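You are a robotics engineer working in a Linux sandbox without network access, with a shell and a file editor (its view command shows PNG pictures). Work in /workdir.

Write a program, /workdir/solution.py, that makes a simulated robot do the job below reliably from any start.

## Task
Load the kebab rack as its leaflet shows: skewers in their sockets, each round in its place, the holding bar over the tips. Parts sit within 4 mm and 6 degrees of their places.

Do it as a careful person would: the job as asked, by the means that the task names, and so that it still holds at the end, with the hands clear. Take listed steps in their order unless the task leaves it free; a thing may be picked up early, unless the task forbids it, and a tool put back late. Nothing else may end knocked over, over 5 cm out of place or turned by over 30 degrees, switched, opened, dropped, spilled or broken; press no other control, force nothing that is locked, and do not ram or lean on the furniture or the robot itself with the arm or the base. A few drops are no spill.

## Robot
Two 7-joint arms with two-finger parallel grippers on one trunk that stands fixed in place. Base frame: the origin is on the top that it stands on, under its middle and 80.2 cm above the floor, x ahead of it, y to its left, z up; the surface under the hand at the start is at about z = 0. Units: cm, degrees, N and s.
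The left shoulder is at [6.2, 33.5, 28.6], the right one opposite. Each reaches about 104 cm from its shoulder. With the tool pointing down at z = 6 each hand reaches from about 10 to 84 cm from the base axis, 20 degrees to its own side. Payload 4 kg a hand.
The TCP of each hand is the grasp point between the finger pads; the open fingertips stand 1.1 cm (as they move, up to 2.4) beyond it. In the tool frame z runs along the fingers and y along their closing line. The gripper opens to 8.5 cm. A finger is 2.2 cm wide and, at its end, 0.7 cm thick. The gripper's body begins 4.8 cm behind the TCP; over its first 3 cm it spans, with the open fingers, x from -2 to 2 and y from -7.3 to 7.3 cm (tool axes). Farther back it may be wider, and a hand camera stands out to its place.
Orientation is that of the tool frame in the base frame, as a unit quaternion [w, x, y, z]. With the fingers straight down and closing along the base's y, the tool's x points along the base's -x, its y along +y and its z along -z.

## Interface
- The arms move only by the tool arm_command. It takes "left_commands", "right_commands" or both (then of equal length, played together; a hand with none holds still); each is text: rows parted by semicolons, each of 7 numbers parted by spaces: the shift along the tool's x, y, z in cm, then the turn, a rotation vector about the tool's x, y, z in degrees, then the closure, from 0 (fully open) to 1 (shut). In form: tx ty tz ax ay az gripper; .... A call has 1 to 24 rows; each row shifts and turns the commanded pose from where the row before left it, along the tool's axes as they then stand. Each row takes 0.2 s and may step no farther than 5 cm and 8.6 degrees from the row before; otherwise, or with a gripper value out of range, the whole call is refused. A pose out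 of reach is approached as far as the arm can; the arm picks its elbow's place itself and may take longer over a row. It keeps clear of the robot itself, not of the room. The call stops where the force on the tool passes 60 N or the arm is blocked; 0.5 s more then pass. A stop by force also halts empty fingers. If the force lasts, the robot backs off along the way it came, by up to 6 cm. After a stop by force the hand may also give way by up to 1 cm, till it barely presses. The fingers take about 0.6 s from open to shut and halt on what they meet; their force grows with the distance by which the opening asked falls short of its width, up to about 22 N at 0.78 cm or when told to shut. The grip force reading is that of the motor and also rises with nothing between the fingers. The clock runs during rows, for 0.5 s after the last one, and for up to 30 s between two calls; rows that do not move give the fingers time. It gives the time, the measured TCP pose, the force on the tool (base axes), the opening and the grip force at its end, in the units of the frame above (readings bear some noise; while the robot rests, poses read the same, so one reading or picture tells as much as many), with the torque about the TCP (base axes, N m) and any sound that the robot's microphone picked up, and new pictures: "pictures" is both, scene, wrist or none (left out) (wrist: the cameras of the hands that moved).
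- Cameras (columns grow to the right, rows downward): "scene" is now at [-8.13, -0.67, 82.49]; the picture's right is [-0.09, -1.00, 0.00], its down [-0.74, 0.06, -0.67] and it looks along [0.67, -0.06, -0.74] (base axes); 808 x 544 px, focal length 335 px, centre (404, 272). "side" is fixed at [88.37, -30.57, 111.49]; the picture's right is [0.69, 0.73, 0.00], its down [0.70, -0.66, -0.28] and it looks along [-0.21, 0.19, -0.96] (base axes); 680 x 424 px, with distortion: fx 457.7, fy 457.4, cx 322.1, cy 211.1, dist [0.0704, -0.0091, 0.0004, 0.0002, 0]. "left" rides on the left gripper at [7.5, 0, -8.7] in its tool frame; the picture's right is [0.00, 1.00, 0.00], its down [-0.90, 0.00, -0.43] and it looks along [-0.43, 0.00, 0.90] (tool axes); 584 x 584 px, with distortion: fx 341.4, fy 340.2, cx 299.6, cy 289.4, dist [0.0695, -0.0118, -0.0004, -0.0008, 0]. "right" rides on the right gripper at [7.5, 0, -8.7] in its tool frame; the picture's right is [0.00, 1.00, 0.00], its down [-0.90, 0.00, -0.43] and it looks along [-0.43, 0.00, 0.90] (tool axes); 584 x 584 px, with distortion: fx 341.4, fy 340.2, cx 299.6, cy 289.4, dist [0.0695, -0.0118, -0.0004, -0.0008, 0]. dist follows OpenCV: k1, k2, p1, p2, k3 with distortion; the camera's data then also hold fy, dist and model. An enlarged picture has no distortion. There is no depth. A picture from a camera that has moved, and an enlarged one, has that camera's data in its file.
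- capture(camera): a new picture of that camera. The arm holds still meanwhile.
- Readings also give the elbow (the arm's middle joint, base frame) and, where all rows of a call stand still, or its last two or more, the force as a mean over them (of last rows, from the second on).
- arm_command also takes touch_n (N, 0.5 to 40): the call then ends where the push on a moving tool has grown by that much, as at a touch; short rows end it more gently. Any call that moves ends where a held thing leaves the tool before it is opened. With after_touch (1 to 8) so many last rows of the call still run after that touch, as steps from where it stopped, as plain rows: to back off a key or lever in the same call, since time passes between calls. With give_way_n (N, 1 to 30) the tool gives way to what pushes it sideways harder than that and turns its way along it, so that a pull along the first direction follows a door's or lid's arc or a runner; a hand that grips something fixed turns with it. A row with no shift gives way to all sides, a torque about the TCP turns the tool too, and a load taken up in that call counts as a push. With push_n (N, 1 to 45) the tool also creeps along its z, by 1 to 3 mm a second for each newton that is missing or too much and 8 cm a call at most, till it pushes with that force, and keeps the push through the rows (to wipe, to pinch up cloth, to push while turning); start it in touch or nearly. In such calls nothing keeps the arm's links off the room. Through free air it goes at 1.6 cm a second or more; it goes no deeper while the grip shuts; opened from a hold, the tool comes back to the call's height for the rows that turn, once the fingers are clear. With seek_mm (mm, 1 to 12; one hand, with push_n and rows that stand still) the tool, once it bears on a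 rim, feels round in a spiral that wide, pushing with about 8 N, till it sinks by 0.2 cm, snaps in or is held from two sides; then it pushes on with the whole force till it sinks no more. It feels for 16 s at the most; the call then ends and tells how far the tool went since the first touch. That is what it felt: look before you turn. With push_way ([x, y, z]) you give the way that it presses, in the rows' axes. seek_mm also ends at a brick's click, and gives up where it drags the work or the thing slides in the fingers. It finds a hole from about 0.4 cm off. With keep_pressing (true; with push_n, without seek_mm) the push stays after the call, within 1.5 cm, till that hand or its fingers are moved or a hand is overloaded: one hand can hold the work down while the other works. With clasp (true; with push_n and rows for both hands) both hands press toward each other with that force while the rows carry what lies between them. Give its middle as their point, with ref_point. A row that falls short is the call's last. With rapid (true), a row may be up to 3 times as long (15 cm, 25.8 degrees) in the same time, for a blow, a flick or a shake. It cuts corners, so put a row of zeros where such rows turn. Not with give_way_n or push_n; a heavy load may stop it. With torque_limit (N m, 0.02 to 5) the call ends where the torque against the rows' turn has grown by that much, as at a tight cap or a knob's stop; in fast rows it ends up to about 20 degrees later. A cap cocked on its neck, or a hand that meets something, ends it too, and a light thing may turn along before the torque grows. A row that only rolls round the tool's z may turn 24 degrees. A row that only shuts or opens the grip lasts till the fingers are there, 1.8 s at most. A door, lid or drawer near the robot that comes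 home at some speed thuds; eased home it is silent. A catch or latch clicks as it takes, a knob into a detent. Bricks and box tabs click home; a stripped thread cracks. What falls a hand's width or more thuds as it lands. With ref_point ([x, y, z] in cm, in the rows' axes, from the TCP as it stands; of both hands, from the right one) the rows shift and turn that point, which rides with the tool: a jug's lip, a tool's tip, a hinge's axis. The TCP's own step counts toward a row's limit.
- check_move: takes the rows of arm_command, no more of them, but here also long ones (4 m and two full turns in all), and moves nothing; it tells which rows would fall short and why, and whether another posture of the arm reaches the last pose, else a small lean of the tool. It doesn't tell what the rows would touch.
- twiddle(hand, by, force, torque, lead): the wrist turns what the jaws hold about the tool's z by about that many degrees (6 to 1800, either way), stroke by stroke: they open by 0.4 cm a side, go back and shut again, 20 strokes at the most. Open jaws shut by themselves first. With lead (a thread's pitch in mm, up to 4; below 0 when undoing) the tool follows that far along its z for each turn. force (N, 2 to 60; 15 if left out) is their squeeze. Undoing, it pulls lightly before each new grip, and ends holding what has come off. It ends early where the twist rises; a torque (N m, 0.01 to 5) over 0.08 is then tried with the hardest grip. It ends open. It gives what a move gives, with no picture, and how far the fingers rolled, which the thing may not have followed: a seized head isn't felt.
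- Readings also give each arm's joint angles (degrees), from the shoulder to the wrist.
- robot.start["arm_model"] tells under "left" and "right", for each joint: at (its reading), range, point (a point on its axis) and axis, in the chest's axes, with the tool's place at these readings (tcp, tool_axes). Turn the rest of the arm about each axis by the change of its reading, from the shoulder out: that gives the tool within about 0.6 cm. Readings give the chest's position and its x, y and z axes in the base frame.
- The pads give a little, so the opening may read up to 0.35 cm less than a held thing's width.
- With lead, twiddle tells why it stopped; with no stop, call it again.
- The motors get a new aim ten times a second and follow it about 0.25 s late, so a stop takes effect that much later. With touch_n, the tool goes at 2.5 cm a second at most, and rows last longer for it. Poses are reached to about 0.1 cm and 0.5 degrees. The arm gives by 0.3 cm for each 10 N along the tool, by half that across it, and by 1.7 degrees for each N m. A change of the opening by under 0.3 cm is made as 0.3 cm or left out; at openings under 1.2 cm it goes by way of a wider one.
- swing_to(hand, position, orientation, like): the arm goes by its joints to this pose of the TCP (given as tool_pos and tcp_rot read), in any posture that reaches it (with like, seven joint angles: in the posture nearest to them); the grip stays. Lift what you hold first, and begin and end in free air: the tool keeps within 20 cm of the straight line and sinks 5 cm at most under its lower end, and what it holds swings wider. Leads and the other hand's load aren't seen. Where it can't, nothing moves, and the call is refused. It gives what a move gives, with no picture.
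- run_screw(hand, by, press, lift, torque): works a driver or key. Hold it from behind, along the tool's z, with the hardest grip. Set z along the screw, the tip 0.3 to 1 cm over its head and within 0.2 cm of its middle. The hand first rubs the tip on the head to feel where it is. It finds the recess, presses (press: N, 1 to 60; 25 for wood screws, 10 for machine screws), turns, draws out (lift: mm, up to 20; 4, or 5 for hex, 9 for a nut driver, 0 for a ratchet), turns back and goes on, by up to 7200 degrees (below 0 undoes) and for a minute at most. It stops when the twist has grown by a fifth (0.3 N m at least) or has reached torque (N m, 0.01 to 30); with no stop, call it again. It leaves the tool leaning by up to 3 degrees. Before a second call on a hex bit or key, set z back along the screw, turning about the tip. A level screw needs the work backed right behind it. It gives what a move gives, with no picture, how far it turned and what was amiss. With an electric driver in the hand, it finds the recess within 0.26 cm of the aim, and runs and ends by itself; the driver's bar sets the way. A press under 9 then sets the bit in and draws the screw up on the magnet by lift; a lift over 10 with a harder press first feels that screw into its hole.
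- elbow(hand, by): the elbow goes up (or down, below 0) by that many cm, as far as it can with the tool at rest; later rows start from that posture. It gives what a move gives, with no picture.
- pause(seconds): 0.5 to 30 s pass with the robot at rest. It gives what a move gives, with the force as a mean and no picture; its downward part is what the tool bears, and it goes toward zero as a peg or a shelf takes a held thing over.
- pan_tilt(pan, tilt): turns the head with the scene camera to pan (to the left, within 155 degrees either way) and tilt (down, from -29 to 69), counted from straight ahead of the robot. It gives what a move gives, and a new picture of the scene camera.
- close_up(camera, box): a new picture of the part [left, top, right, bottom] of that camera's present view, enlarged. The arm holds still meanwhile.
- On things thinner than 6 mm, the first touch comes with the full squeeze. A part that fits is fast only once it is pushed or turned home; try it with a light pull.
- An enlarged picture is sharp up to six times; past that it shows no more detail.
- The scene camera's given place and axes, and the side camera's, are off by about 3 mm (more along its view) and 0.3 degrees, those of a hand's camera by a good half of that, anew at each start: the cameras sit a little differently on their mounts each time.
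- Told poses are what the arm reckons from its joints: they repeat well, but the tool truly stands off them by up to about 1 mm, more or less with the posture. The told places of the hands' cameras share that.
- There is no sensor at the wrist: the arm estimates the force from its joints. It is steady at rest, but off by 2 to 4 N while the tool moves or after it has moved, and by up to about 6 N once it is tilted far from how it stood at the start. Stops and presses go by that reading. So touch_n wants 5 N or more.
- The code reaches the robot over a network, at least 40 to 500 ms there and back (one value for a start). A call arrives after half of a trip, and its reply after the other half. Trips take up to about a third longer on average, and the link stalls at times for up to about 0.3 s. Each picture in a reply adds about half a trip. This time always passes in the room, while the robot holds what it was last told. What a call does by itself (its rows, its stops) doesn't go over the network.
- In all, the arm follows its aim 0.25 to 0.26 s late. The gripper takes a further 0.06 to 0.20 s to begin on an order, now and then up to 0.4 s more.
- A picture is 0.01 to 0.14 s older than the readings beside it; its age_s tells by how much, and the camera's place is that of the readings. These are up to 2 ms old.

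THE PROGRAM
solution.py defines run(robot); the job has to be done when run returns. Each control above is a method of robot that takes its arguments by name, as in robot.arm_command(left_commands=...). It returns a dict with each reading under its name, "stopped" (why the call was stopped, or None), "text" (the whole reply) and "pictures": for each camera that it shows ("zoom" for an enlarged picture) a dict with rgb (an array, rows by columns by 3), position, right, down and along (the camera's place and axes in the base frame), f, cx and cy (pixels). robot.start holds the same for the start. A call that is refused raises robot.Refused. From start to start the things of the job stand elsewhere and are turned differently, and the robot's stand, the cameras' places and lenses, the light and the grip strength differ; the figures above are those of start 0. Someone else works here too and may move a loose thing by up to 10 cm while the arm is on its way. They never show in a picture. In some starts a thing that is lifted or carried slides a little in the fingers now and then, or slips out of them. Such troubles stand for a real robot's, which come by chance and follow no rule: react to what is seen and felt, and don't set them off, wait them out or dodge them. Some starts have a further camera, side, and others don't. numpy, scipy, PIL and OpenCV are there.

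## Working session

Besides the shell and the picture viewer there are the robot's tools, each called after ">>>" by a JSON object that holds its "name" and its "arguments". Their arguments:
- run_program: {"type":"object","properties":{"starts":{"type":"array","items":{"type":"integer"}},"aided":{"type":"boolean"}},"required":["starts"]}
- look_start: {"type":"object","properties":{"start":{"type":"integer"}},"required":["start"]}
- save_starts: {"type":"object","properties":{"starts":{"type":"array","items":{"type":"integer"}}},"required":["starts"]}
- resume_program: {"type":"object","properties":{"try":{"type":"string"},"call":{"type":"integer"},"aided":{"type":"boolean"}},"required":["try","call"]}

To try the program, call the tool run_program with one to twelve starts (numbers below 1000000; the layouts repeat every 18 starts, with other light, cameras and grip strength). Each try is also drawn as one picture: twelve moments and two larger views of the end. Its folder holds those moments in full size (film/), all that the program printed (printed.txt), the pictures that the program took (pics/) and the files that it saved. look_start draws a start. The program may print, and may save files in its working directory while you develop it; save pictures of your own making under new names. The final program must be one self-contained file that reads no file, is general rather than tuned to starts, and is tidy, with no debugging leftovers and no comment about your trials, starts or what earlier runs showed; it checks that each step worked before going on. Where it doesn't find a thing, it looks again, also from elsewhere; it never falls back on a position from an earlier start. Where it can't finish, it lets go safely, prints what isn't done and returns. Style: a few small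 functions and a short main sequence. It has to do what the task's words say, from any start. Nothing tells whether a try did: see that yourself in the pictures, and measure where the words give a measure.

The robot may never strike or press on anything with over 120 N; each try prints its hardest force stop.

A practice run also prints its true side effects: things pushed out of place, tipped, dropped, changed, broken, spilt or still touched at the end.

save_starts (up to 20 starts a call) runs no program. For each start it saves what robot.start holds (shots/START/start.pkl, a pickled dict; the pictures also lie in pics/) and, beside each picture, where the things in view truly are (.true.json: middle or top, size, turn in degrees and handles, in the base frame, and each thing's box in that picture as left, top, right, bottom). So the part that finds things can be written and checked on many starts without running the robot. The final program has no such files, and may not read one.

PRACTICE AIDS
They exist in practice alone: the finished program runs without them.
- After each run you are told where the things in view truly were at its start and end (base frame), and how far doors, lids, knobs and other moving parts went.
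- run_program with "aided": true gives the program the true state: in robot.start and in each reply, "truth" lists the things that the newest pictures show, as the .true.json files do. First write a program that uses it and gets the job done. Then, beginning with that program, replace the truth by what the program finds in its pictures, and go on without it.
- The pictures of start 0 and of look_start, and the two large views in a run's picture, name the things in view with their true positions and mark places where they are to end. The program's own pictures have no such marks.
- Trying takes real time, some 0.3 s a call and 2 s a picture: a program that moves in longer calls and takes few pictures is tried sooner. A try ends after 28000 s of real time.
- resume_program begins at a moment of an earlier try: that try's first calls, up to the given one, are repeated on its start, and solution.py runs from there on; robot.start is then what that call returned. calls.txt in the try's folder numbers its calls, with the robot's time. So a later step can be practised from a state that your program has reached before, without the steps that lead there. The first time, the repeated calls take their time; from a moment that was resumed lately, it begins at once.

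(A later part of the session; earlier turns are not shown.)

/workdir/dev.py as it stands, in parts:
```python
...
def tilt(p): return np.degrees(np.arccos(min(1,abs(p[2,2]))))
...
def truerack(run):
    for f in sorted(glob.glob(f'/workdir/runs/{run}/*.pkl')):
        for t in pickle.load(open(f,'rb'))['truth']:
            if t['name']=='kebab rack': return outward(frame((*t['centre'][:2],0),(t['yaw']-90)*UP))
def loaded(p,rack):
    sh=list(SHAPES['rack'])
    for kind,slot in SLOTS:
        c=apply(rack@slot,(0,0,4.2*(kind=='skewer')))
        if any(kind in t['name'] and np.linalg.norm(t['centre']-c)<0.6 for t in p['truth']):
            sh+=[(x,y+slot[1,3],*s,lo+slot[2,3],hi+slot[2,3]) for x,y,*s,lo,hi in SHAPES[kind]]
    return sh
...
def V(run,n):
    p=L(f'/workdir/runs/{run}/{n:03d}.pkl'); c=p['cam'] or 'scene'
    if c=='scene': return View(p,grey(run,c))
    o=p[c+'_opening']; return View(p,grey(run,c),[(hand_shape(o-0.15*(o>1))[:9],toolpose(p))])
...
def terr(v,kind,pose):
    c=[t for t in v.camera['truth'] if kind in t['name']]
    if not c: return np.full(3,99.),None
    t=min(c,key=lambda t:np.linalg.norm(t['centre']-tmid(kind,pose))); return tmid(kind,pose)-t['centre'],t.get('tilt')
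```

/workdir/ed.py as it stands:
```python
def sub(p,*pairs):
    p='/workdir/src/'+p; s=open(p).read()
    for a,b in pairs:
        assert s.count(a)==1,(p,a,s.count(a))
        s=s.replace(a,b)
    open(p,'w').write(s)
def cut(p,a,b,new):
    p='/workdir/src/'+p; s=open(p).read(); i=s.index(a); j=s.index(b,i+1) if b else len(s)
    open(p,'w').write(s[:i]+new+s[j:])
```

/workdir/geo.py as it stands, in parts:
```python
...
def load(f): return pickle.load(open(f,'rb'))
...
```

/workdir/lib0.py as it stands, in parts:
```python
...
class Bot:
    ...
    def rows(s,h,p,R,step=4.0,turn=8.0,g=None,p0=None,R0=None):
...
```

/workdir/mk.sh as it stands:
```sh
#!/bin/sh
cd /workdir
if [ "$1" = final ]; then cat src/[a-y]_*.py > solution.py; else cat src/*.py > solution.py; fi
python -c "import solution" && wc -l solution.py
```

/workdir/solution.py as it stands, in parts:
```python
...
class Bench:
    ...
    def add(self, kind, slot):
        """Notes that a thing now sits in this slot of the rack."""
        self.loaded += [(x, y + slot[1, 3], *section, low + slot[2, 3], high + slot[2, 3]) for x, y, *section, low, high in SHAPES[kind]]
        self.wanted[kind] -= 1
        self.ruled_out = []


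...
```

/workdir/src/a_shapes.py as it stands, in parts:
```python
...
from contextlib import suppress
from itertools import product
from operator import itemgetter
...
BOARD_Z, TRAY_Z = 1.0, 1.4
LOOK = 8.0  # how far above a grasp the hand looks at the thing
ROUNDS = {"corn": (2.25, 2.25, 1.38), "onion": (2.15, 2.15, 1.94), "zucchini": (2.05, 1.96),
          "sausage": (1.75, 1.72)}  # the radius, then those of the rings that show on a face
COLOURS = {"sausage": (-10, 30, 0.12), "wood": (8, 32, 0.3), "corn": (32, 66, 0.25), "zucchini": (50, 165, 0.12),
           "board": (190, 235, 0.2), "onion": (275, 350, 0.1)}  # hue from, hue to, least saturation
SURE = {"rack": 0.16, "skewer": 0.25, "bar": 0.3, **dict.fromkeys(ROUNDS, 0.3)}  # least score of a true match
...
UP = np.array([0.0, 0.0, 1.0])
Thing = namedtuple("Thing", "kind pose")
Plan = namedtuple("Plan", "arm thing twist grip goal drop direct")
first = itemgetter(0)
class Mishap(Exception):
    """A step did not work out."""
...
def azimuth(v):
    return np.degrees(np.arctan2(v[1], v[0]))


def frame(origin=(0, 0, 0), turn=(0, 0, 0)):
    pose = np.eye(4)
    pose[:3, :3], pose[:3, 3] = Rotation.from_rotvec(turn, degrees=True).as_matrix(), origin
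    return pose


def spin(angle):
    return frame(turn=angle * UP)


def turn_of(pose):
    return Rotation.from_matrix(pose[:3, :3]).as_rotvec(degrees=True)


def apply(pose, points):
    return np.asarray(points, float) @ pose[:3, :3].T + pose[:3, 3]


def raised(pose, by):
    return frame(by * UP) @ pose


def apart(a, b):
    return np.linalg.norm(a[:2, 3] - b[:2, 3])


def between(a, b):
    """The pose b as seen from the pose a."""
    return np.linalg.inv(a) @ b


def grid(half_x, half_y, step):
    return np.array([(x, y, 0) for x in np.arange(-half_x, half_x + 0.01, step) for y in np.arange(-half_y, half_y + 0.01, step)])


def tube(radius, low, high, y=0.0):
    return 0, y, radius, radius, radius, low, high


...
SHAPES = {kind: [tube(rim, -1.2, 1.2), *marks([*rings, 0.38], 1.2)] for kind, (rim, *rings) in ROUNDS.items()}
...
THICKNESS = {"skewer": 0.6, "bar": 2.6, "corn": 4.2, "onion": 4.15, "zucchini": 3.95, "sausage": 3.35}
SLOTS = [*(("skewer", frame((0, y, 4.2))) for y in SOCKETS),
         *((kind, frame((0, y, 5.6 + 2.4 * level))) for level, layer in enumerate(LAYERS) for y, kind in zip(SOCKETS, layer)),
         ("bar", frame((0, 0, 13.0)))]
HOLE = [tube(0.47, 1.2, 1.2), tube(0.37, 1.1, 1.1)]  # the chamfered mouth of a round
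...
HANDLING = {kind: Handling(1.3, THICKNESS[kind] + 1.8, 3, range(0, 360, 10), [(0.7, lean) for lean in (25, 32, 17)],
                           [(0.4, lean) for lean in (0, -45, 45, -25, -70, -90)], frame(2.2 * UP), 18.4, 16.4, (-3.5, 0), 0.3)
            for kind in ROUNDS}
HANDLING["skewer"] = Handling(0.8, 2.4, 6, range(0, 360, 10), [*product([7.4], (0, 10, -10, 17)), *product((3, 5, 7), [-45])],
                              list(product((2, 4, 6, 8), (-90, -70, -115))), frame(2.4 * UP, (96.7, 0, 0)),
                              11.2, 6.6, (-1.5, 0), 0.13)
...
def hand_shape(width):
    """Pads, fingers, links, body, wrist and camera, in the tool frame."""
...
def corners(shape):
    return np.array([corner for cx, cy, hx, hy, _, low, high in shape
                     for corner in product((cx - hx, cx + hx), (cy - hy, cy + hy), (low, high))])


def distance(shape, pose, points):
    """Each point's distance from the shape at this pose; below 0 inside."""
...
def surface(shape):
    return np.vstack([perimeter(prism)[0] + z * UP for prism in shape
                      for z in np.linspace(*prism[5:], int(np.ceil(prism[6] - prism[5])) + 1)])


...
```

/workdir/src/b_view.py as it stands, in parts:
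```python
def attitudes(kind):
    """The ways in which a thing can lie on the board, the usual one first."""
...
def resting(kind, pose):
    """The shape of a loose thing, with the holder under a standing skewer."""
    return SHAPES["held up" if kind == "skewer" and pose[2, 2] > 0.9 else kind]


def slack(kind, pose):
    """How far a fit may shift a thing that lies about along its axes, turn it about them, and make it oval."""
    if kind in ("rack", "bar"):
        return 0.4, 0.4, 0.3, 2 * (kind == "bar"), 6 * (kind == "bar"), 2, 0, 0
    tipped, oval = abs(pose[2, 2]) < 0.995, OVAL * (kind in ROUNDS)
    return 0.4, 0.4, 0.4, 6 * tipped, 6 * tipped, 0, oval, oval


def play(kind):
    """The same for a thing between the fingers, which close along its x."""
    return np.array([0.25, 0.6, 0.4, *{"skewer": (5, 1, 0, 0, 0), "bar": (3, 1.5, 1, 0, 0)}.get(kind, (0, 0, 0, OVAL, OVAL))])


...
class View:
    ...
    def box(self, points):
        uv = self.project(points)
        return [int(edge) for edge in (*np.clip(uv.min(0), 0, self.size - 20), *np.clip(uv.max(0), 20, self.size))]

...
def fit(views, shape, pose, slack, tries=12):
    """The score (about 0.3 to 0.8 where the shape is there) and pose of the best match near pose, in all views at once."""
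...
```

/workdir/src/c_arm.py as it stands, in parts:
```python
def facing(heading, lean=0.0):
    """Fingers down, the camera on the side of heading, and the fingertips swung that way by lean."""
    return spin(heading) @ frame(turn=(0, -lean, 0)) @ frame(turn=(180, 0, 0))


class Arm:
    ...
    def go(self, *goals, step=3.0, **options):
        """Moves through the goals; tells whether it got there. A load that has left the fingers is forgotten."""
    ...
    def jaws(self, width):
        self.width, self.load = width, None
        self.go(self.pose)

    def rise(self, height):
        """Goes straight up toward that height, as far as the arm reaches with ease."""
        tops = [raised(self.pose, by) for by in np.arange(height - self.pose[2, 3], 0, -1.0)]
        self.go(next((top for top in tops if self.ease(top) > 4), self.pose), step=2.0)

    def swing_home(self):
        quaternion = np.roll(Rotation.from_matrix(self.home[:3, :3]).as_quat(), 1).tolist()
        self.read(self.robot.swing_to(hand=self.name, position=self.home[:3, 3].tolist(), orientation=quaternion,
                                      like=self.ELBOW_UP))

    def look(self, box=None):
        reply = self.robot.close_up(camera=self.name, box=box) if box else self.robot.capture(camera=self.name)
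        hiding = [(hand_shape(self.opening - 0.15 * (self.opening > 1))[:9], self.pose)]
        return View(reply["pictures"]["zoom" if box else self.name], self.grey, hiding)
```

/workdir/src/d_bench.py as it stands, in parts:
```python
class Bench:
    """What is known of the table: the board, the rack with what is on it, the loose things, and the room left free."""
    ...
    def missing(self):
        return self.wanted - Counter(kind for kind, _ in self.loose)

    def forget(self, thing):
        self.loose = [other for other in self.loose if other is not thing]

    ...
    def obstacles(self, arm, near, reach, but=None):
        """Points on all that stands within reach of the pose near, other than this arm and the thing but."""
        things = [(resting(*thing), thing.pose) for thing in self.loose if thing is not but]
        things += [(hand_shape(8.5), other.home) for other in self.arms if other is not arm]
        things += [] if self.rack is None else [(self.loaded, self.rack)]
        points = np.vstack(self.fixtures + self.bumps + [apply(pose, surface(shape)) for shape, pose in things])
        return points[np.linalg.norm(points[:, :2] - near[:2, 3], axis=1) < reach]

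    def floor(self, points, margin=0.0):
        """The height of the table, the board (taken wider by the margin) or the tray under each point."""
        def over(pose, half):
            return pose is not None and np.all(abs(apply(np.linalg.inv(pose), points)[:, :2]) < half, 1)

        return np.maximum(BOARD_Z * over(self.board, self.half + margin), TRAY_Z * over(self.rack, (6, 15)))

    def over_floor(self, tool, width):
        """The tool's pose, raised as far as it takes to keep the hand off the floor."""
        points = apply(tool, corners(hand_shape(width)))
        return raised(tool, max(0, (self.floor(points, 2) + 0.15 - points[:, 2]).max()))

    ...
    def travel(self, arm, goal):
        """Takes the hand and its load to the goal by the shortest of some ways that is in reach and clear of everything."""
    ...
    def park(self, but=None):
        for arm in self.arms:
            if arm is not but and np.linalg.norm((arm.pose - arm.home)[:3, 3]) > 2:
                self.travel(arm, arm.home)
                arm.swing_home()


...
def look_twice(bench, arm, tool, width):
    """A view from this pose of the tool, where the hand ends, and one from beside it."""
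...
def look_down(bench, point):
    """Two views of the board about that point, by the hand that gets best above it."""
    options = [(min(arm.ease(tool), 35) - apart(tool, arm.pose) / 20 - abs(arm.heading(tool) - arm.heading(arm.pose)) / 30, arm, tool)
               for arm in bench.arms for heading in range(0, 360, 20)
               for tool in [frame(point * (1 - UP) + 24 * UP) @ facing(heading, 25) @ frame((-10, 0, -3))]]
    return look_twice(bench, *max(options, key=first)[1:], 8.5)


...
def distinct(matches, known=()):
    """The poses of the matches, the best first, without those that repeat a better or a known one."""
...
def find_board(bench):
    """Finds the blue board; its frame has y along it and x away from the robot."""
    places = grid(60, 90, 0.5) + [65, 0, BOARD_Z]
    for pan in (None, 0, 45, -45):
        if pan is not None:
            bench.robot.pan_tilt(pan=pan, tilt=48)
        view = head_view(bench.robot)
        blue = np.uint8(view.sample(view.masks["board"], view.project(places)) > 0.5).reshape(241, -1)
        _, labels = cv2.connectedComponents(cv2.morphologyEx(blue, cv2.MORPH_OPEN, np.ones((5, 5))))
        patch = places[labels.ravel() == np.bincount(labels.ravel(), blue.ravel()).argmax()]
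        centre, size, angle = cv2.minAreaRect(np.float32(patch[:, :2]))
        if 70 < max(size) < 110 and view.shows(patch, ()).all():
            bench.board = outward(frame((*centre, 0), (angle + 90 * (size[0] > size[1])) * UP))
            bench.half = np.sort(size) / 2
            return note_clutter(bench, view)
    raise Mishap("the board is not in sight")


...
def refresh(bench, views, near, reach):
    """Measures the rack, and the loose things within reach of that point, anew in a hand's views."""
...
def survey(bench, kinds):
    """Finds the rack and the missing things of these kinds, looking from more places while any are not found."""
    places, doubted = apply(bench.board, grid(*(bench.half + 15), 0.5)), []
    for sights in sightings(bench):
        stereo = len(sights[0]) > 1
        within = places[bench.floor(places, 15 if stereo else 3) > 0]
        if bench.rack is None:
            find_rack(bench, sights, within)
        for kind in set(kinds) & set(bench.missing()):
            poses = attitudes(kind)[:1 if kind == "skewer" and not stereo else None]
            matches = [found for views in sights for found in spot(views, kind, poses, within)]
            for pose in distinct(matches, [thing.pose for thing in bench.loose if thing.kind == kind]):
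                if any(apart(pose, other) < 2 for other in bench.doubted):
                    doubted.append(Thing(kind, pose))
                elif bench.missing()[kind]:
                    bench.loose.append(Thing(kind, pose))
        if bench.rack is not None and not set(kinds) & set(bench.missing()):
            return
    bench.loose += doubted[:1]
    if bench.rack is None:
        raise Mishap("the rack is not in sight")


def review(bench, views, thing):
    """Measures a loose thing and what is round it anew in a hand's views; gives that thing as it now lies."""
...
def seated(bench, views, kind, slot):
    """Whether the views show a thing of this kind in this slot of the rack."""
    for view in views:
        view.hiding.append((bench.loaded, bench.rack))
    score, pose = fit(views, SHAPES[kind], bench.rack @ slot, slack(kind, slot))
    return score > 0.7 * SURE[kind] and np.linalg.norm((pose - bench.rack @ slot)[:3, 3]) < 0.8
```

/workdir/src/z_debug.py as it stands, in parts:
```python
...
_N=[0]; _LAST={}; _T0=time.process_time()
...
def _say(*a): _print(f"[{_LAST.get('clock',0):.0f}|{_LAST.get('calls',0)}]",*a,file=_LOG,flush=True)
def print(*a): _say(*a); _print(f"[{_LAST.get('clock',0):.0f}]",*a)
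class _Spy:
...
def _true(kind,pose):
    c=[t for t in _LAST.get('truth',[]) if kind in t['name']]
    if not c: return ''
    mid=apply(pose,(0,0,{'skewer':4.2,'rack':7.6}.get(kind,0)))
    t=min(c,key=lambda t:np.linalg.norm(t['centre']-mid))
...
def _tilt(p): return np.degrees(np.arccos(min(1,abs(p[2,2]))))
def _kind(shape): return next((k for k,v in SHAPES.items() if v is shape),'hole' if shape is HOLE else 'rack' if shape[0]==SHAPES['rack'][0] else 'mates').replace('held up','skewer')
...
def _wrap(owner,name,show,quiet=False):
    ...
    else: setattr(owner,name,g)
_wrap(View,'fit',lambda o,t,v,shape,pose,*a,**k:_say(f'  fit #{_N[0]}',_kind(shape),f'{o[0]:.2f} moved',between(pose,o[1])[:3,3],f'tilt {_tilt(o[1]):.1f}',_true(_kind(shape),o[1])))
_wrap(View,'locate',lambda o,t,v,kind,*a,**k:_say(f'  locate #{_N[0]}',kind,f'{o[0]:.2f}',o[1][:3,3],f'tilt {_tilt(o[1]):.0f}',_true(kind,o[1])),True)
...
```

View /workdir/v/a.png

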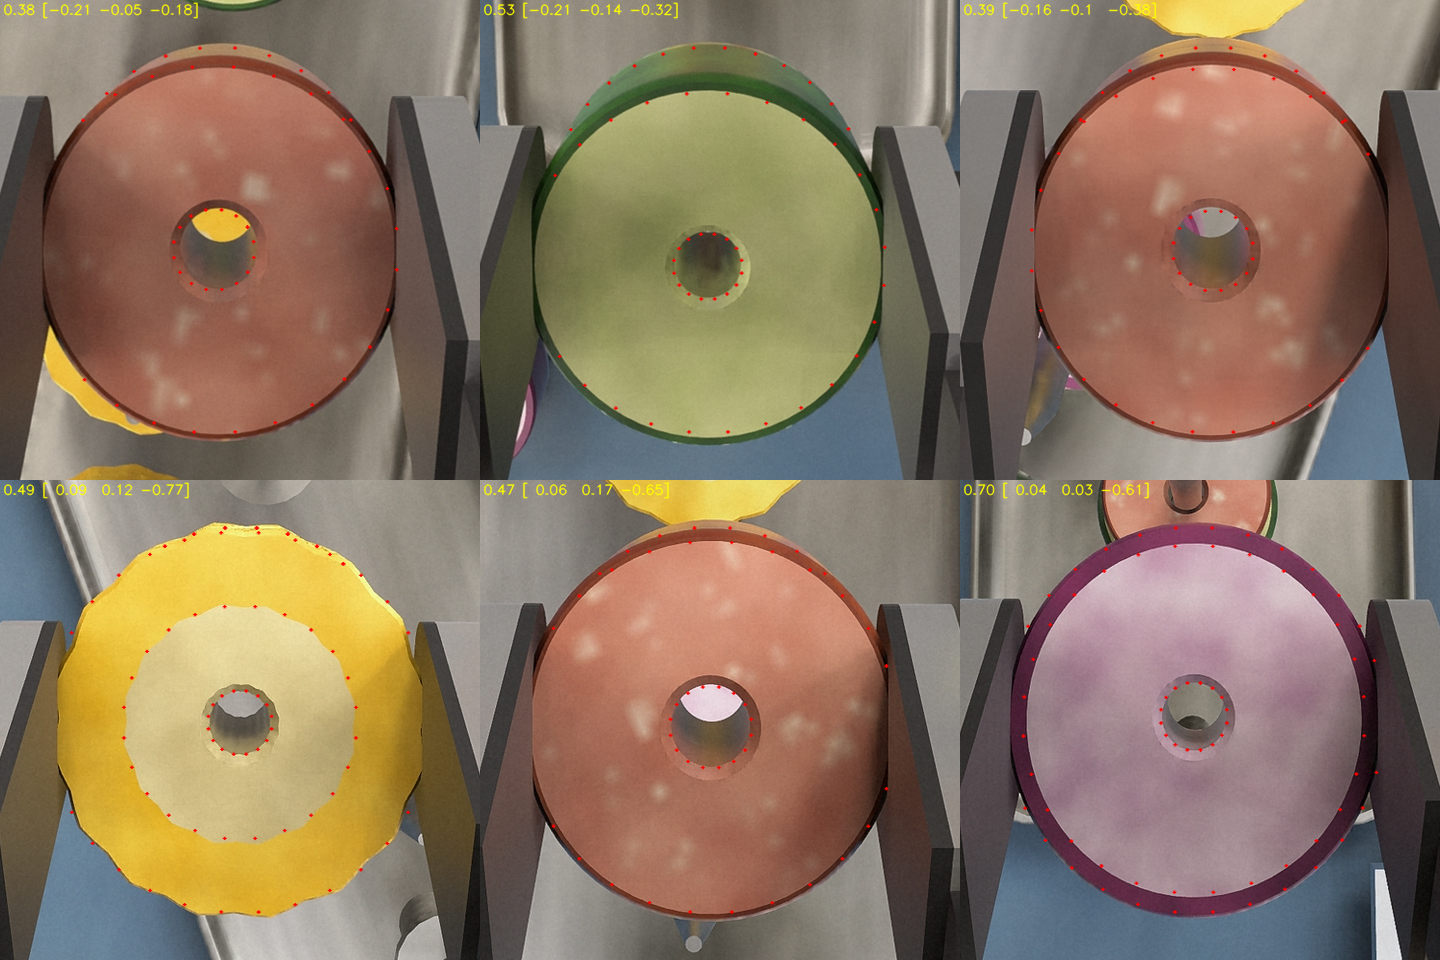

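```bash
cd /workdir && python - <<'E'
from ed import *
cut('a_shapes.py','ROUNDS =','COLOURS =','''# The radius of each kind of round, then those of the rings that show on its faces.
ROUNDS = {"corn": (2.22, 2.2, 1.35), "onion": (2.13, 2.12, 1.9), "zucchini": (2.04, 1.92), "sausage": (1.74, 1.67)}
''')
sub('a_shapes.py',("[(0.4, lean) for lean in (0, -45, 45, -25, -70, -90)]","[(0.5, lean) for lean in (0, 45, -45, -25, -65, -90)]"),
("*product((3, 5, 7), [-45])],","*product((3, 5, 7), (-45, -55))],"),
("list(product((2, 4, 6, 8), (-90, -70, -115)))","list(product((2, 4, 6, 8), (-90, -70, -115, -135)))"))
E
cat > src/e_steps.py <<'E'


def grip_of(kind, height, lean):
    """The tool's pose in the frame of the thing that it grips at this height and with this lean."""
    return frame(height * UP) @ facing(90, lean) @ frame(-HANDLING[kind].pad * UP)


def hover_over(kind, tool, goal):
    """Where the tool waits over the goal, a little aside, so that its camera sees both the load and the goal."""
    how = HANDLING[kind]
    return frame(spin(azimuth(tool[:3, 1]) + 90)[:3, :2] @ how.aside) @ raised(tool, how.hover - goal[2, 3])


def comfort(arm, tools, room):
    """Up to about 1, the more so with joints and hand far from their limits; below 0 where it won't do."""
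    ease = min(map(arm.ease, tools))
    return min((ease - 3) / 25, (room - 0.25) / 1.5, 1) + ease / 500 * (ease > 3 and room > 0.25)


def grasps(bench, arm, thing, grip):
    """The comfort of each way to take the thing with this grip, and the turn of the thing's frame that goes with it."""
    how, points = HANDLING[thing.kind], bench.obstacles(arm, thing.pose, 30, but=thing)
    for flip, angle in product((0,) if thing.kind == "skewer" else (0, 180), how.angles):
        twist = frame(turn=(0, flip, 0)) @ spin(angle)
        tool = thing.pose @ twist @ grip
        if tool[2, 2] < -0.5 and abs(tool[2, 1]) < 0.5 and arm.ease(tool) > 0:
            lifted = bench.over_floor(tool, how.width)
            room = distance(hand_shape(how.width), lifted, points).min(initial=9)
            askew, shallow = abs(tool[2, 1]), (lifted - tool)[2, 3] / (2.4 - how.pad)
            yield comfort(arm, [lifted, raised(lifted, LOOK)], room) * max(0, 1 - 2 * askew - shallow ** 2), twist


def seats(bench, arm, kind, grip, goal, slide=0):
    """The comfort of each way to bring a gripped thing to the goal, its turn there, and how far above it to let go."""
    how, points = HANDLING[kind], bench.obstacles(arm, goal, 30)
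    for angle in how.angles:
        tool = goal @ spin(angle) @ grip
        for drop in np.arange(0, slide + 0.01, 0.4) if tool[2, 2] < -0.5 and abs(tool[2, 1]) < 0.1 and arm.ease(tool) > 0 else ():
            room = distance(hand_shape(how.width - 0.7), raised(tool, drop), points).min(initial=9)
            if room > 0.6:
                tools = [tool, hover_over(kind, tool, goal), raised(tool, how.hover - goal[2, 3])]
                yield comfort(arm, tools, room + slide) * (1 - drop / 10), spin(angle), drop
                break


def free_spots(bench, kind, near):
    """Some poses in which a thing can be put down on the open board, the nearest to the pose near first."""
    points, shape = bench.obstacles(None, bench.board, 70), [tube(2, -2, 2)] if kind in ROUNDS else SHAPES[kind]
    turns = {"skewer": range(0, 360, 45), "bar": (0, 45, 90, 135)}.get(kind, [0])
    spots = sorted((bench.board @ frame(spot) for spot in grid(*(bench.half - 6), 5)), key=lambda spot: apart(spot, near))
    poses = (spot @ spin(turn) @ HANDLING[kind].lying for spot in spots for turn in turns)
    return islice((pose for pose in poses if distance(shape, pose, points).min(initial=9) > 3
                   and (bench.floor(apply(pose, corners(shape)), -3) == BOARD_Z).all()), 8 * len(turns))


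def best_plan(bench, thing, goal, grips, direct):
    """The best way to take the thing to the goal with one of these grips, or None."""
    options = []
    for arm, (rank, hold) in product(bench.arms, enumerate(grips)):
        grip, slide = grip_of(thing.kind, *hold), 6 * (direct and thing.kind in ROUNDS)
        ease, twist = max(grasps(bench, arm, thing, grip), key=first, default=(0, None))
        for seat, turn, drop in seats(bench, arm, thing.kind, grip, goal, slide) if ease > 0 else ():
            score = min(ease, seat) + 0.3 * (ease + seat) - 0.3 * rank / len(grips) - apart(thing.pose, arm.home) / 150
            options += [(score, Plan(arm, thing, twist, grip, between(bench.rack, goal) @ turn, drop, direct))] * (seat > 0)
    return max(options, key=first, default=(0, None))[1]


def detour(bench, thing, goal=None):
    """A way to move the thing onto the open board, to a spot from where it can be taken to the goal; or None."""
    how = HANDLING[thing.kind]
    grips = [hold for hold in how.grips + how.odd_grips
             if any(ease > 0 for arm in bench.arms for ease, _ in grasps(bench, arm, thing, grip_of(thing.kind, *hold)))]
    for spot in free_spots(bench, thing.kind, thing.pose) if grips else ():
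        plan = best_plan(bench, thing, spot, grips, False)
        if plan and (goal is None or best_plan(bench, Thing(thing.kind, spot), goal, how.grips, True)):
            return plan


def make_plan(bench, kind, slot):
    """A way to take the nearest such thing to its slot; else to a better spot; else to move a neighbour out of its way."""
    things, goal = [thing for thing in bench.loose if thing.kind == kind], bench.rack @ slot
    for thing in sorted(things, key=lambda thing: apart(thing.pose, bench.rack)):
        body = apply(thing.pose, surface(SHAPES[kind]))
        neighbours = [other for other in bench.loose if other is not thing and other.kind != "skewer"
                      and distance(SHAPES[other.kind], other.pose, body).min() < 3]
        plan = (best_plan(bench, thing, goal, HANDLING[kind].grips, True) or detour(bench, thing, goal)
                or next(filter(None, (detour(bench, other) for other in neighbours)), None))
        if plan:
            return plan
    for thing in things:
        bench.forget(thing)
    raise Mishap(f"no {kind} is in reach" if things else f"no {kind} is in sight")


def aim(bench, plan):
    """Looks at the thing from above. Gives it as it lies and the turn to take it with; None if the plan no longer fits."""
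    arm, (kind, pose) = plan.arm, plan.thing
    views = look_twice(bench, arm, raised(pose @ plan.twist @ plan.grip, LOOK), HANDLING[kind].width)
    thing = review(bench, views, plan.thing)
    swings = [(np.linalg.norm(turn_of(between(arm.pose, thing.pose @ twist @ plan.grip))), twist)
              for ease, twist in grasps(bench, arm, thing, plan.grip) if ease > 0]
    swing, twist = min(swings, key=first, default=(180, None))
    return thing, twist if swing < 15 else None


def pick(bench, plan):
    """Takes the thing; tells whether it did. If it lies otherwise than planned, it only notes that."""
    (thing, twist), arm, how = aim(bench, plan), plan.arm, HANDLING[plan.thing.kind]
    if twist is None:
        return False
    kind, pose = thing
    tool = bench.over_floor(pose @ twist @ plan.grip, how.width)
    if not (arm.go(raised(tool, LOOK - 1), raised(tool, how.near)) and arm.go(tool, touch_n=8)):
        bench.bumps.append(apply(arm.pose, [(0, side * (how.width / 2 + 0.4), 2.4) for side in (-1, 1)]))
        raise Mishap(f"the fingers met something beside the {kind}")
    score, now = fit([arm.look()], resting(kind, pose), pose, slack(kind, pose))
    bench.forget(thing)
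    if score < 0.6 * SURE[kind] or apart(now, pose) > 0.7:
        raise Mishap(f"the {kind} has moved")
    arm.jaws(0)
    if abs(arm.opening - THICKNESS[kind]) > 0.1 * THICKNESS[kind] + 0.1:
        arm.jaws(how.width)
        raise Mishap(f"the fingers missed the {kind}")
    bench.fixtures += [apply(pose, surface([prism])) for prism in resting(kind, pose)[len(SHAPES[kind]):]]
    arm.load = Thing(kind, between(arm.pose, pose @ twist))
    if not arm.go(raised(arm.pose, 4), step=1.0) or not arm.load:
        raise Mishap(f"the {kind} did not come up")
    return True


def sight(bench, arm, slot):
    """Measures the load and the rack from where the hand is, with one camera, so that its errors cancel."""
    kind, view = arm.load.kind, arm.look()
    shape, pose, fine = SHAPES[kind], arm.pose @ arm.load.pose, (0.12, 0.12, 0, 0, 0, 0, 0, 0)
    close = view if kind == "bar" else arm.look(view.box(apply(pose, corners(shape)[:, None] + grid(0.7, 0.7, 1.4)).reshape(-1, 3)))
    score, pose = max((fit([close], shape, pose, play(kind) * wider, tries=30) for wider in (1, 2.5)), key=first)
    if score < 0.5 * SURE[kind]:
        raise Mishap(f"the {kind} can't be made out in the fingers")
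    if kind in ROUNDS:
        pose = fit([close], HOLE, pose, fine)[1]
    arm.load = Thing(kind, between(arm.pose, pose))
    view.hiding.append((shape, pose))
    score, bench.rack = fit([view], bench.loaded, bench.rack, slack("rack", bench.rack))
    if score < 0.7 * SURE["rack"]:
        bench.rack = None
        raise Mishap("the rack is not where it was")
    mates = [prism for prism in bench.loaded if prism[6] > HANDLING[kind].entry - 3 and (kind == "bar" or prism[1] == slot[1, 3])]
    return fit([view], mates, bench.rack, fine)[1]


def lower(arm, goal, drop, wider):
    """Feels the load down onto the goal, trying all round it; tells whether it is on, or has left the fingers."""
    how, tool = HANDLING[arm.load.kind], goal @ np.linalg.inv(arm.load.pose)
    entry, toward = how.entry - goal[2, 3], azimuth(tool[:3, 1]) + 90 + 30 * wider
    ring = [how.give * (1 + 0.8 * wider) * spin(toward + angle)[:3, 0] for angle in (0, 180, 60, 240, 120, 300)]
    clear = arm.go(raised(tool, entry + 1.7))
    for spot in (frame(shift) @ tool for shift in (0 * UP, *ring)):
        if not (clear and arm.load and arm.go(raised(spot, entry + 0.6), step=0.5, touch_n=9)):
            break
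        if arm.go(raised(spot, entry - 1.5), step=0.2, touch_n=7):
            arm.go(raised(spot, drop + 0.1), step=0.5, touch_n=7)
            return True
        clear = arm.go(raised(spot, entry + 0.9), step=0.7)
    return not arm.load


def place(bench, plan, slot):
    """Brings the load into its slot, lets go and checks that it sits there."""
    arm, kind, how = plan.arm, plan.thing.kind, HANDLING[plan.thing.kind]
    for wider in range(1 if kind in ROUNDS else 3):
        goal = bench.rack @ plan.goal
        bench.travel(arm, hover_over(kind, goal @ np.linalg.inv(arm.load.pose), goal))
        if lower(arm, sight(bench, arm, slot) @ plan.goal, plan.drop, wider):
            arm.jaws(how.width - 0.7)
        arm.rise((goal @ plan.grip)[2, 3] + how.hover - goal[2, 3])
        if not arm.load:
            break
    if arm.load or not seated(bench, [arm.look()], kind, slot):
        raise Mishap(f"the {kind} does not sit in its place")


def put_down(bench, arm, goal):
    """Sets the load down on the board at the goal."""
    kind = arm.load.kind
    tool = bench.over_floor(goal @ np.linalg.inv(arm.load.pose), HANDLING[kind].width)
    bench.travel(arm, raised(tool, 5))
    arm.go(tool, touch_n=6)
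    arm.jaws(HANDLING[kind].width)
    arm.rise(tool[2, 3] + LOOK)
    bench.loose.append(Thing(kind, goal))


def let_go(bench):
    """Frees both hands: they go up, and a load goes onto the board."""
    for arm in bench.arms:
        arm.rise(19)
        if arm.load:
            kind, grip = arm.load.kind, np.linalg.inv(arm.load.pose)
            goals = [(ease, spot @ turn) for spot in free_spots(bench, kind, arm.pose)
                     for ease, turn, _ in seats(bench, arm, kind, grip, spot)]
            put_down(bench, arm, max(goals, key=first)[1])


def fill(bench, kind, slot):
    """Fills one slot of the rack; after a mishap it takes stock and tries again."""
    for _ in range(12):
        try:
            let_go(bench)
            if bench.rack is None or bench.missing()[kind]:
                survey(bench, [kind])
            if bench.missing()[kind] and seated(bench, look_down(bench, (bench.rack @ slot)[:3, 3]), kind, slot):
                return bench.add(kind, slot)
            plan = make_plan(bench, kind, slot)
            if not pick(bench, plan):
                continue
            if plan.direct:
                place(bench, plan, slot)
                return bench.add(kind, slot)
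            put_down(bench, plan.arm, bench.rack @ plan.goal)
        except Mishap as mishap:
            print(f"Trying again: {mishap}.")
    raise Mishap(f"the {kind} could not be placed")


def run(robot):
    bench, to_do = Bench(robot), list(SLOTS)
    try:
        for arm in bench.arms:
            arm.rise(40)
            arm.swing_home()
        find_board(bench)
        survey(bench, bench.wanted)
        while to_do:
            fill(bench, *to_do[0])
            to_do.pop(0)
        bench.park()
        print("The rack is loaded.")
    except (Mishap, robot.Refused) as trouble:
        print(f"Stopped, as {trouble}. Not placed:", ", ".join(kind for kind, _ in to_do) or "nothing")
        with suppress(Mishap, robot.Refused):
            let_go(bench)
            bench.park()
E
sed -i 's/from itertools import product/from itertools import islice, product/' src/a_shapes.py; ./mk.sh final
```

```text
983 solution.py
```

```bash
cd /workdir && python - <<'E'
from ed import *
sub('c_arm.py',('''        self.go(next((top for top in tops if self.ease(top) > 4), self.pose), step=2.0)
''','''        for top in [top for top in tops if self.ease(top) > 4][:1]:
            self.go(top, step=2.0)
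'''))
sub('e_steps.py',
('''            put_down(bench, arm, max(goals, key=first)[1])
''','''            if not goals:
                raise Mishap(f"there is no room to put the {kind} down")
            put_down(bench, arm, max(goals, key=first)[1])
'''),
('''            if bench.rack is None or bench.missing()[kind]:
                survey(bench, [kind])
            if bench.missing()[kind] and seated(bench, look_down(bench, (bench.rack @ slot)[:3, 3]), kind, slot):
                return bench.add(kind, slot)
''','''            if bench.missing()[kind] and fell_in(bench, kind, slot):
                return bench.add(kind, slot)
            if bench.missing()[kind] or bench.rack is None:
                survey(bench, [kind])
'''),
('''def fill(''','''def fell_in(bench, kind, slot):
    """Whether a thing that was lost over its slot sits in it after all."""
    if bench.rack is None or apart(frame(bench.last_stop), bench.rack @ slot) > 10:
        return False
    views = look_down(bench, apply(bench.rack @ slot, (-10, 0, 0)))
    refresh(bench, views, bench.last_stop, 0)
    return seated(bench, views, kind, slot)


def fill('''))
sub('d_bench.py',("bench.half + 15","bench.half + 22"),("15 if stereo","22 if stereo"))
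cut('z_debug.py','_wrap(View,\'fit\'',None,'''G=globals()
_wrap(G,'fit',lambda o,t,v,shape,pose,*a,**k:_say(f'  fit #{_N[0]}',_kind(shape),f'{o[0]:.2f} moved',between(pose,o[1])[:3,3],f'tilt {_tilt(o[1]):.1f}',_true(_kind(shape),o[1])))
_wrap(G,'match',lambda *a,**k:None,True)
_wrap(G,'refresh',lambda *a,**k:None,True)
_wrap(G,'locate',lambda o,t,v,kind,*a,**k:_say(f'  locate #{_N[0]} {t:.0f}s',kind,f'{o[0]:.2f}',o[1][:3,3],f'tilt {_tilt(o[1]):.0f}',_true(kind,o[1])),True)
_wrap(G,'spot',lambda o,t,v,kind,*a,**k:len(v)>1 and _say(f'  spot #{_N[0]} {kind} {t:.0f}s',*[f'{s:.2f}{p[:2,3].round(1)}t{_tilt(p):.0f}'+('*' if _ok(kind,p) else '') for s,p in o]),True)
_wrap(G,'survey',lambda o,t,b,*a,**k:_say(f'survey {t:.0f}s',len(b.loose),'of',sum(b.wanted.values())))
def _ok(kind,pose): return any(kind in t['name'] and np.linalg.norm(t['centre']-apply(pose,(0,0,4.2*(kind=='skewer'))))<1.2 for t in _LAST['truth'])
_wrap(G,'make_plan',lambda p,t,*a:_say(f'PLAN {t:.0f}s',p.thing.kind,p.thing.pose[:3,3],p.arm.name,'lean %.0f'%_tilt(p.grip),'h %.0f t %.0f'%(azimuth((p.thing.pose@p.twist@p.grip)[:3,1])+90,_tilt(p.thing.pose@p.twist@p.grip)),'-> %.0f'%(azimuth((a[0].rack@p.goal@p.grip)[:3,1])+90),p.goal[:3,3],'drop %.1f'%p.drop,'' if p.direct else 'PUT DOWN'))
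_wrap(G,'lower',lambda o,t,arm,goal,*a:_say('  lower',o,'off',between(goal,arm.pose@arm.load.pose)[:3,3] if arm.load else None,'F',_LAST['rep'][arm.name+'_ft_force'],'open',arm.opening,'J',np.round(_LAST['rep'][arm.name+'_joint angles'])))
_fill=fill; _dead=set(); _make_plan=make_plan; _MIS=[0]; _survey=survey; _LIMIT=[6]
class _Skip(Exception): pass
def _state(bench,tag): pickle.dump(({k:v for k,v in vars(bench).items() if k not in('robot','arms')},[(a.pose,a.opening,a.load and tuple(a.load)) for a in bench.arms],_N[0]),open(f'{tag}{_N[0]:03d}.st','wb'))
def _plain(bench,tag):
    l=bench.loose; bench.loose=[tuple(t) for t in l]; _state(bench,tag); bench.loose=l
def make_plan(bench,kind,slot):
    _MIS[0]+=1+2*(bench.missing()[kind]>0); _plain(bench,'plan')
    if _MIS[0]>_LIMIT[0]: raise _Skip
    return _make_plan(bench,kind,slot)
def survey(bench,kinds):
    _plain(bench,'survey'); _survey(bench,kinds)
def fill(bench,kind,slot):
    _MIS[0]=0
    if kind!='skewer' and (slot[1,3] in _dead or kind=='bar' and _dead): return
    try: _fill(bench,kind,slot); _say('DONE',kind)
    except _Skip:
        print('SKIP',kind); _dead.add(slot[1,3]); bench.wanted[kind]-=1
        for t in sorted((t for t in bench.loose if t.kind==kind),key=lambda t:apart(t.pose,bench.rack))[:len([t for t in bench.loose if t.kind==kind])-bench.wanted[kind]]:
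            bench.forget(t); bench.fixtures.append(apply(t.pose,surface(SHAPES[kind])))
_run=run
def run(robot):
    try: _run(_Spy(robot))
    except Exception: print(traceback.format_exc())
    _say('cpu',round(time.process_time()-_T0))
''')
E
cat > x_drop.py <<'E'

# practice only: lets things go on the way, to rehearse the recovery
_DROP=[None]; _RNG=[None]; _TODO=[0]
_Spy_get=_Spy.__getattr__
def _get(s,name):
    call=_Spy_get(s,name)
    def c2(**k):
        if name=='arm_command' and _DROP[0]:
            key=[q for q in k if q.endswith('commands')][0]; rows=k[key].split('; '); w=_DROP[0]; _DROP[0]=None
            n=int(_RNG[0].integers(min(3,len(rows)-1),len(rows))); rows=rows[:n+3]
            k[key]='; '.join(r if i<n else ' '.join(r.split()[:6]+[str(1-w/8.5)]) for i,r in enumerate(rows))
            rep=call(**k); h=key.split('_')[0]; print('DROPPED at',rep[h+'_tool_pos']); return dict(rep,stopped='dropped',**{h+'_opening':0.0})
        return call(**k)
    return c2
_Spy.__getattr__=_get
_place=place; _fill2=fill
def place(bench,plan,slot):
    if _TODO[0]: _DROP[0]=THICKNESS[plan.thing.kind]+1.2; _TODO[0]=0
    _place(bench,plan,slot)
def fill(bench,kind,slot):
    if _RNG[0] is None: _RNG[0]=np.random.default_rng(int(abs(bench.board[0,3])*1000))
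    i=[s is slot for _,s in SLOTS].index(True)
    if i not in SEQ: return
    _TODO[0]=SEQ[i]; _fill2(bench,kind,slot)
SEQ={0:1,1:1,2:0,3:1,4:1,5:1}
E
./mk.sh && cat src/*.py x_drop.py > solution.py && python -c "import solution" && cat > t19.py <<'E'
from dev import *
import os
class R: pass
bad=0
for n in sorted(int(d) for d in os.listdir('shots')):
    s=pickle.load(open(f'shots/{n}/start.pkl','rb')); r=R(); r.start=s; r.capture=lambda camera:s; r.pan_tilt=lambda **k:None
    b=Bench(r)
    try: find_board(b); print(n,b.half.round(0),len(b.fixtures[1]),end='; ')
    except Mishap: print(n,'FAIL',end='; ')
E
python t19.py
```

```text
1074 solution.py
0 [19. 44.] 4960; 1 [18. 44.] 5670; 2 [18. 44.] 5548; 3 [18. 44.] 5560; 4 [18. 45.] 5308; 5 [19. 45.] 5176; 6 [18. 44.] 5381; 7 [18. 44.] 5651; 8 [18. 45.] 5532; 9 [18. 44.] 5432; 10 [18. 45.] 5502; 11 [18. 44.] 4798; 12 [19. 45.] 5410; 13 [19. 45.] 5465; 14 [18. 44.] 5401; 15 [18. 44.] 5459; 16 [18. 44.] 5429; 17 [18. 44.] 4897; 35 [19. 44.] 4864; 100 [18. 44.] 5342; 101 [18. 44.] 4688; 102 [18. 44.] 5467; 103 [11. 41.] 4117; 104 [18. 44.] 5247; 105 [18. 44.] 5414; 106 [18. 44.] 5341; 107 [19. 45.] 4913; 108 [18. 44.] 5010; 109 [18. 44.] 5414; 110 [18. 44.] 5424; 111 [18. 45.] 5304; 112 [18. 45.] 5294; 113 [18. 44.] 5389; 114 [18. 44.] 5166; 115 [18. 45.] 5402; 116 [18. 44.] 5097; 117 [18. 44.] 5552; 118 [18. 44.] 5462; 119 [19. 44.] 4880; 120 [19. 45.] 5299; 121 [19. 45.] 6064; 122 [18. 44.] 4897; 123 [18. 44.] 5537; 124 [18. 44.] 5461; 125 [19. 44.] 4953; 126 [18. 44.] 4856; 127 [18. 44.] 5411; 128 [18. 44.] 5488; 129 [18. 44.] 5569; 130 [18. 44.] 5494; 131 [18. 44.] 5269; 132 [18. 44.] 5375; 133 [18. 45.] 5527; 134 [18. 44.] 5147; 135 [18. 45.] 5498; 136 [18. 44.] 5428; 137 [18. 44.] 4801; 138 [18. 44.] 5520; 139 [18.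 45.] 5059; 140 [18. 45.] 4894; 141 [18. 44.] 5519; 142 [18. 45.] 5412; 143 [18. 44.] 4974; 144 [18. 44.] 4910; 145 [19. 45.] 5387; 146 [18. 44.] 5454; 147 [18. 44.] 5576; 148 [18. 44.] 5526; 149 [18. 44.] 5382; 150 [18. 44.] 5521; 151 [18. 44.] 5427; 152 [19. 45.] 5284; 153 [18. 45.] 5591; 154 [18. 45.] 5394; 155 [18. 44.] 4793; 156 [18. 44.] 5598; 157 [19. 45.] 5166; 158 [18. 45.] 4947; 
```

```bash
cd /workdir && python - <<'E'
from ed import *
sub('d_bench.py',("if 70 < max(size) < 110 and","if 80 < max(size) < 100 and 32 < min(size) < 42 and"))
E
cat > t20.py <<'E'
from dev import *
import sys
for run in sys.argv[1:]:
    rack=truerack(run); ns=[]
    for n in range(1,9):
        p=pickle.load(open(f'runs/{run}/{n:03d}.pkl','rb'))
        if p['cam']=='scene' and p['f']>500: ns.append(n)
    vs=[V(run,n) for n in ns[:3]]; places=apply(rack,grid(21,48,0.5)); t=time.time(); out=[]
    for k in ['rack','bar','skewer',*ROUNDS]:
        m=[f for v in vs for f in spot([v],k,attitudes(k)[:1 if k=='skewer' else None],places)]
        sc={id(p):s for s,p in m}; o=[]
        for p in distinct(m):
            e=min((terr(v,k,p) for v in vs),key=lambda e:np.linalg.norm(e[0])); good=np.linalg.norm(e[0][:2])<1.8
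            o.append(f'{sc[id(p)]:.2f}'+('' if good else 'X')+(f't{tilt(p):.0f}/{e[1]}' if good and (tilt(p)>5 or e[1]) else ''))
        out.append(k[:3]+' '+' '.join(o))
    print(run,f'{time.time()-t:.0f}s',' | '.join(out),flush=True)
E
(python t20.py 017_start0 017_start5 017_start12 017_start13 > v/o1 & python t20.py 019_start19 019_start24 019_start31 018_start1 > v/o2; wait); cat v/o1 v/o2
```

```text
017_start0 73s rac 0.34X 0.18X | bar 0.67 | ske 0.68 0.68 0.63 | cor 0.73 0.70 | oni 0.55 0.55 | zuc 0.62 0.54t23/23 0.33X | sau 0.77 0.72 0.67
017_start5 94s rac 0.44X 0.19X 0.19X | bar 0.83 | ske 0.66 0.65 0.64 0.27X 0.26X 0.26X | cor 0.77 0.68 | oni 0.70 0.51 | zuc 0.80 0.70 0.36X | sau 0.88 0.81 0.67
017_start12 55s rac 0.42X 0.18X 0.16X | bar 0.73 | ske 0.62 0.60 0.60 | cor 0.68 0.64 | oni 0.56 0.56 | zuc 0.60 0.50 | sau 0.69 0.66 0.54t33/34
017_start13 77s rac 0.44X | bar 0.69 | ske 0.62 0.61 0.61 | cor 0.93 0.90 | oni 0.67 0.63 | zuc 0.78 0.57 0.35X 0.34X | sau 0.89 0.80 0.72 0.34X
019_start19 64s rac 0.30X | bar 0.69 | ske 0.66 0.64 0.63 | cor 0.63 0.56 | oni 0.61 0.57 | zuc 0.63 0.55 | sau 0.69 0.61 0.45t26/27
019_start24 84s rac 0.44X 0.18X 0.17X | bar 0.74 | ske 0.66 0.63 0.60 | cor 0.80 0.53t21/22 | oni 0.54 0.53 | zuc 0.75 0.67 0.34X 0.33X | sau 0.80 0.79 0.78
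019_start31 49s rac 0.37X | bar  | ske 0.60 | cor 0.82 0.71 | oni 0.63 0.54 | zuc 0.53 0.50 0.30X | sau 0.69 0.66 0.61Traceback (most recent call last):
  File "/workdir/t20.py", line 4, in <module>
    rack=truerack(run); ns=[]
  File "/workdir/dev.py", line 34, in truerack
    for t in pickle.load(open(f,'rb'))['truth']:
             ~~~~~~~~~~~~~~~~~~~~~~~~~^^^^^^^^^
TypeError: list indices must be integers or slices, not str
```

```bash
cd /workdir && cat > t21.py <<'E'
from dev import *
run='017_start12'; rack=truerack(run); v=V(run,3); places=apply(rack,grid(21,48,0.5))
print([ (t['name'],t['centre']) for t in v.camera['truth'] if 'rack' in t['name']], rack[:3,3])
for k in ('rack','bar','corn','sausage'):
    t=time.time(); print(k,[(round(s,2),p[:3,3]) for s,p in spot([v],k,attitudes(k),places)],time.time()-t)
E
python t21.py
```

```text
[] [53.5 -2.   0. ]
rack [(np.float64(0.42), array([54.11, -2.51,  0.31])), (np.float64(0.18), array([54.54, -9.56, -0.19])), (np.float64(0.16), array([54.4 ,  4.51, -0.08]))] 8.386076211929321
bar [] 8.464468002319336
corn [(np.float64(0.62), array([ 67.95, -30.92,   2.85]))] 1.5165009498596191
sausage [(np.float64(0.66), array([ 72.13, -17.84,   2.23]))] 1.0686261653900146
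```

```bash
cd /workdir && ./mk.sh && cat src/*.py x_drop.py > solution.py
```

```text
1074 solution.py
```

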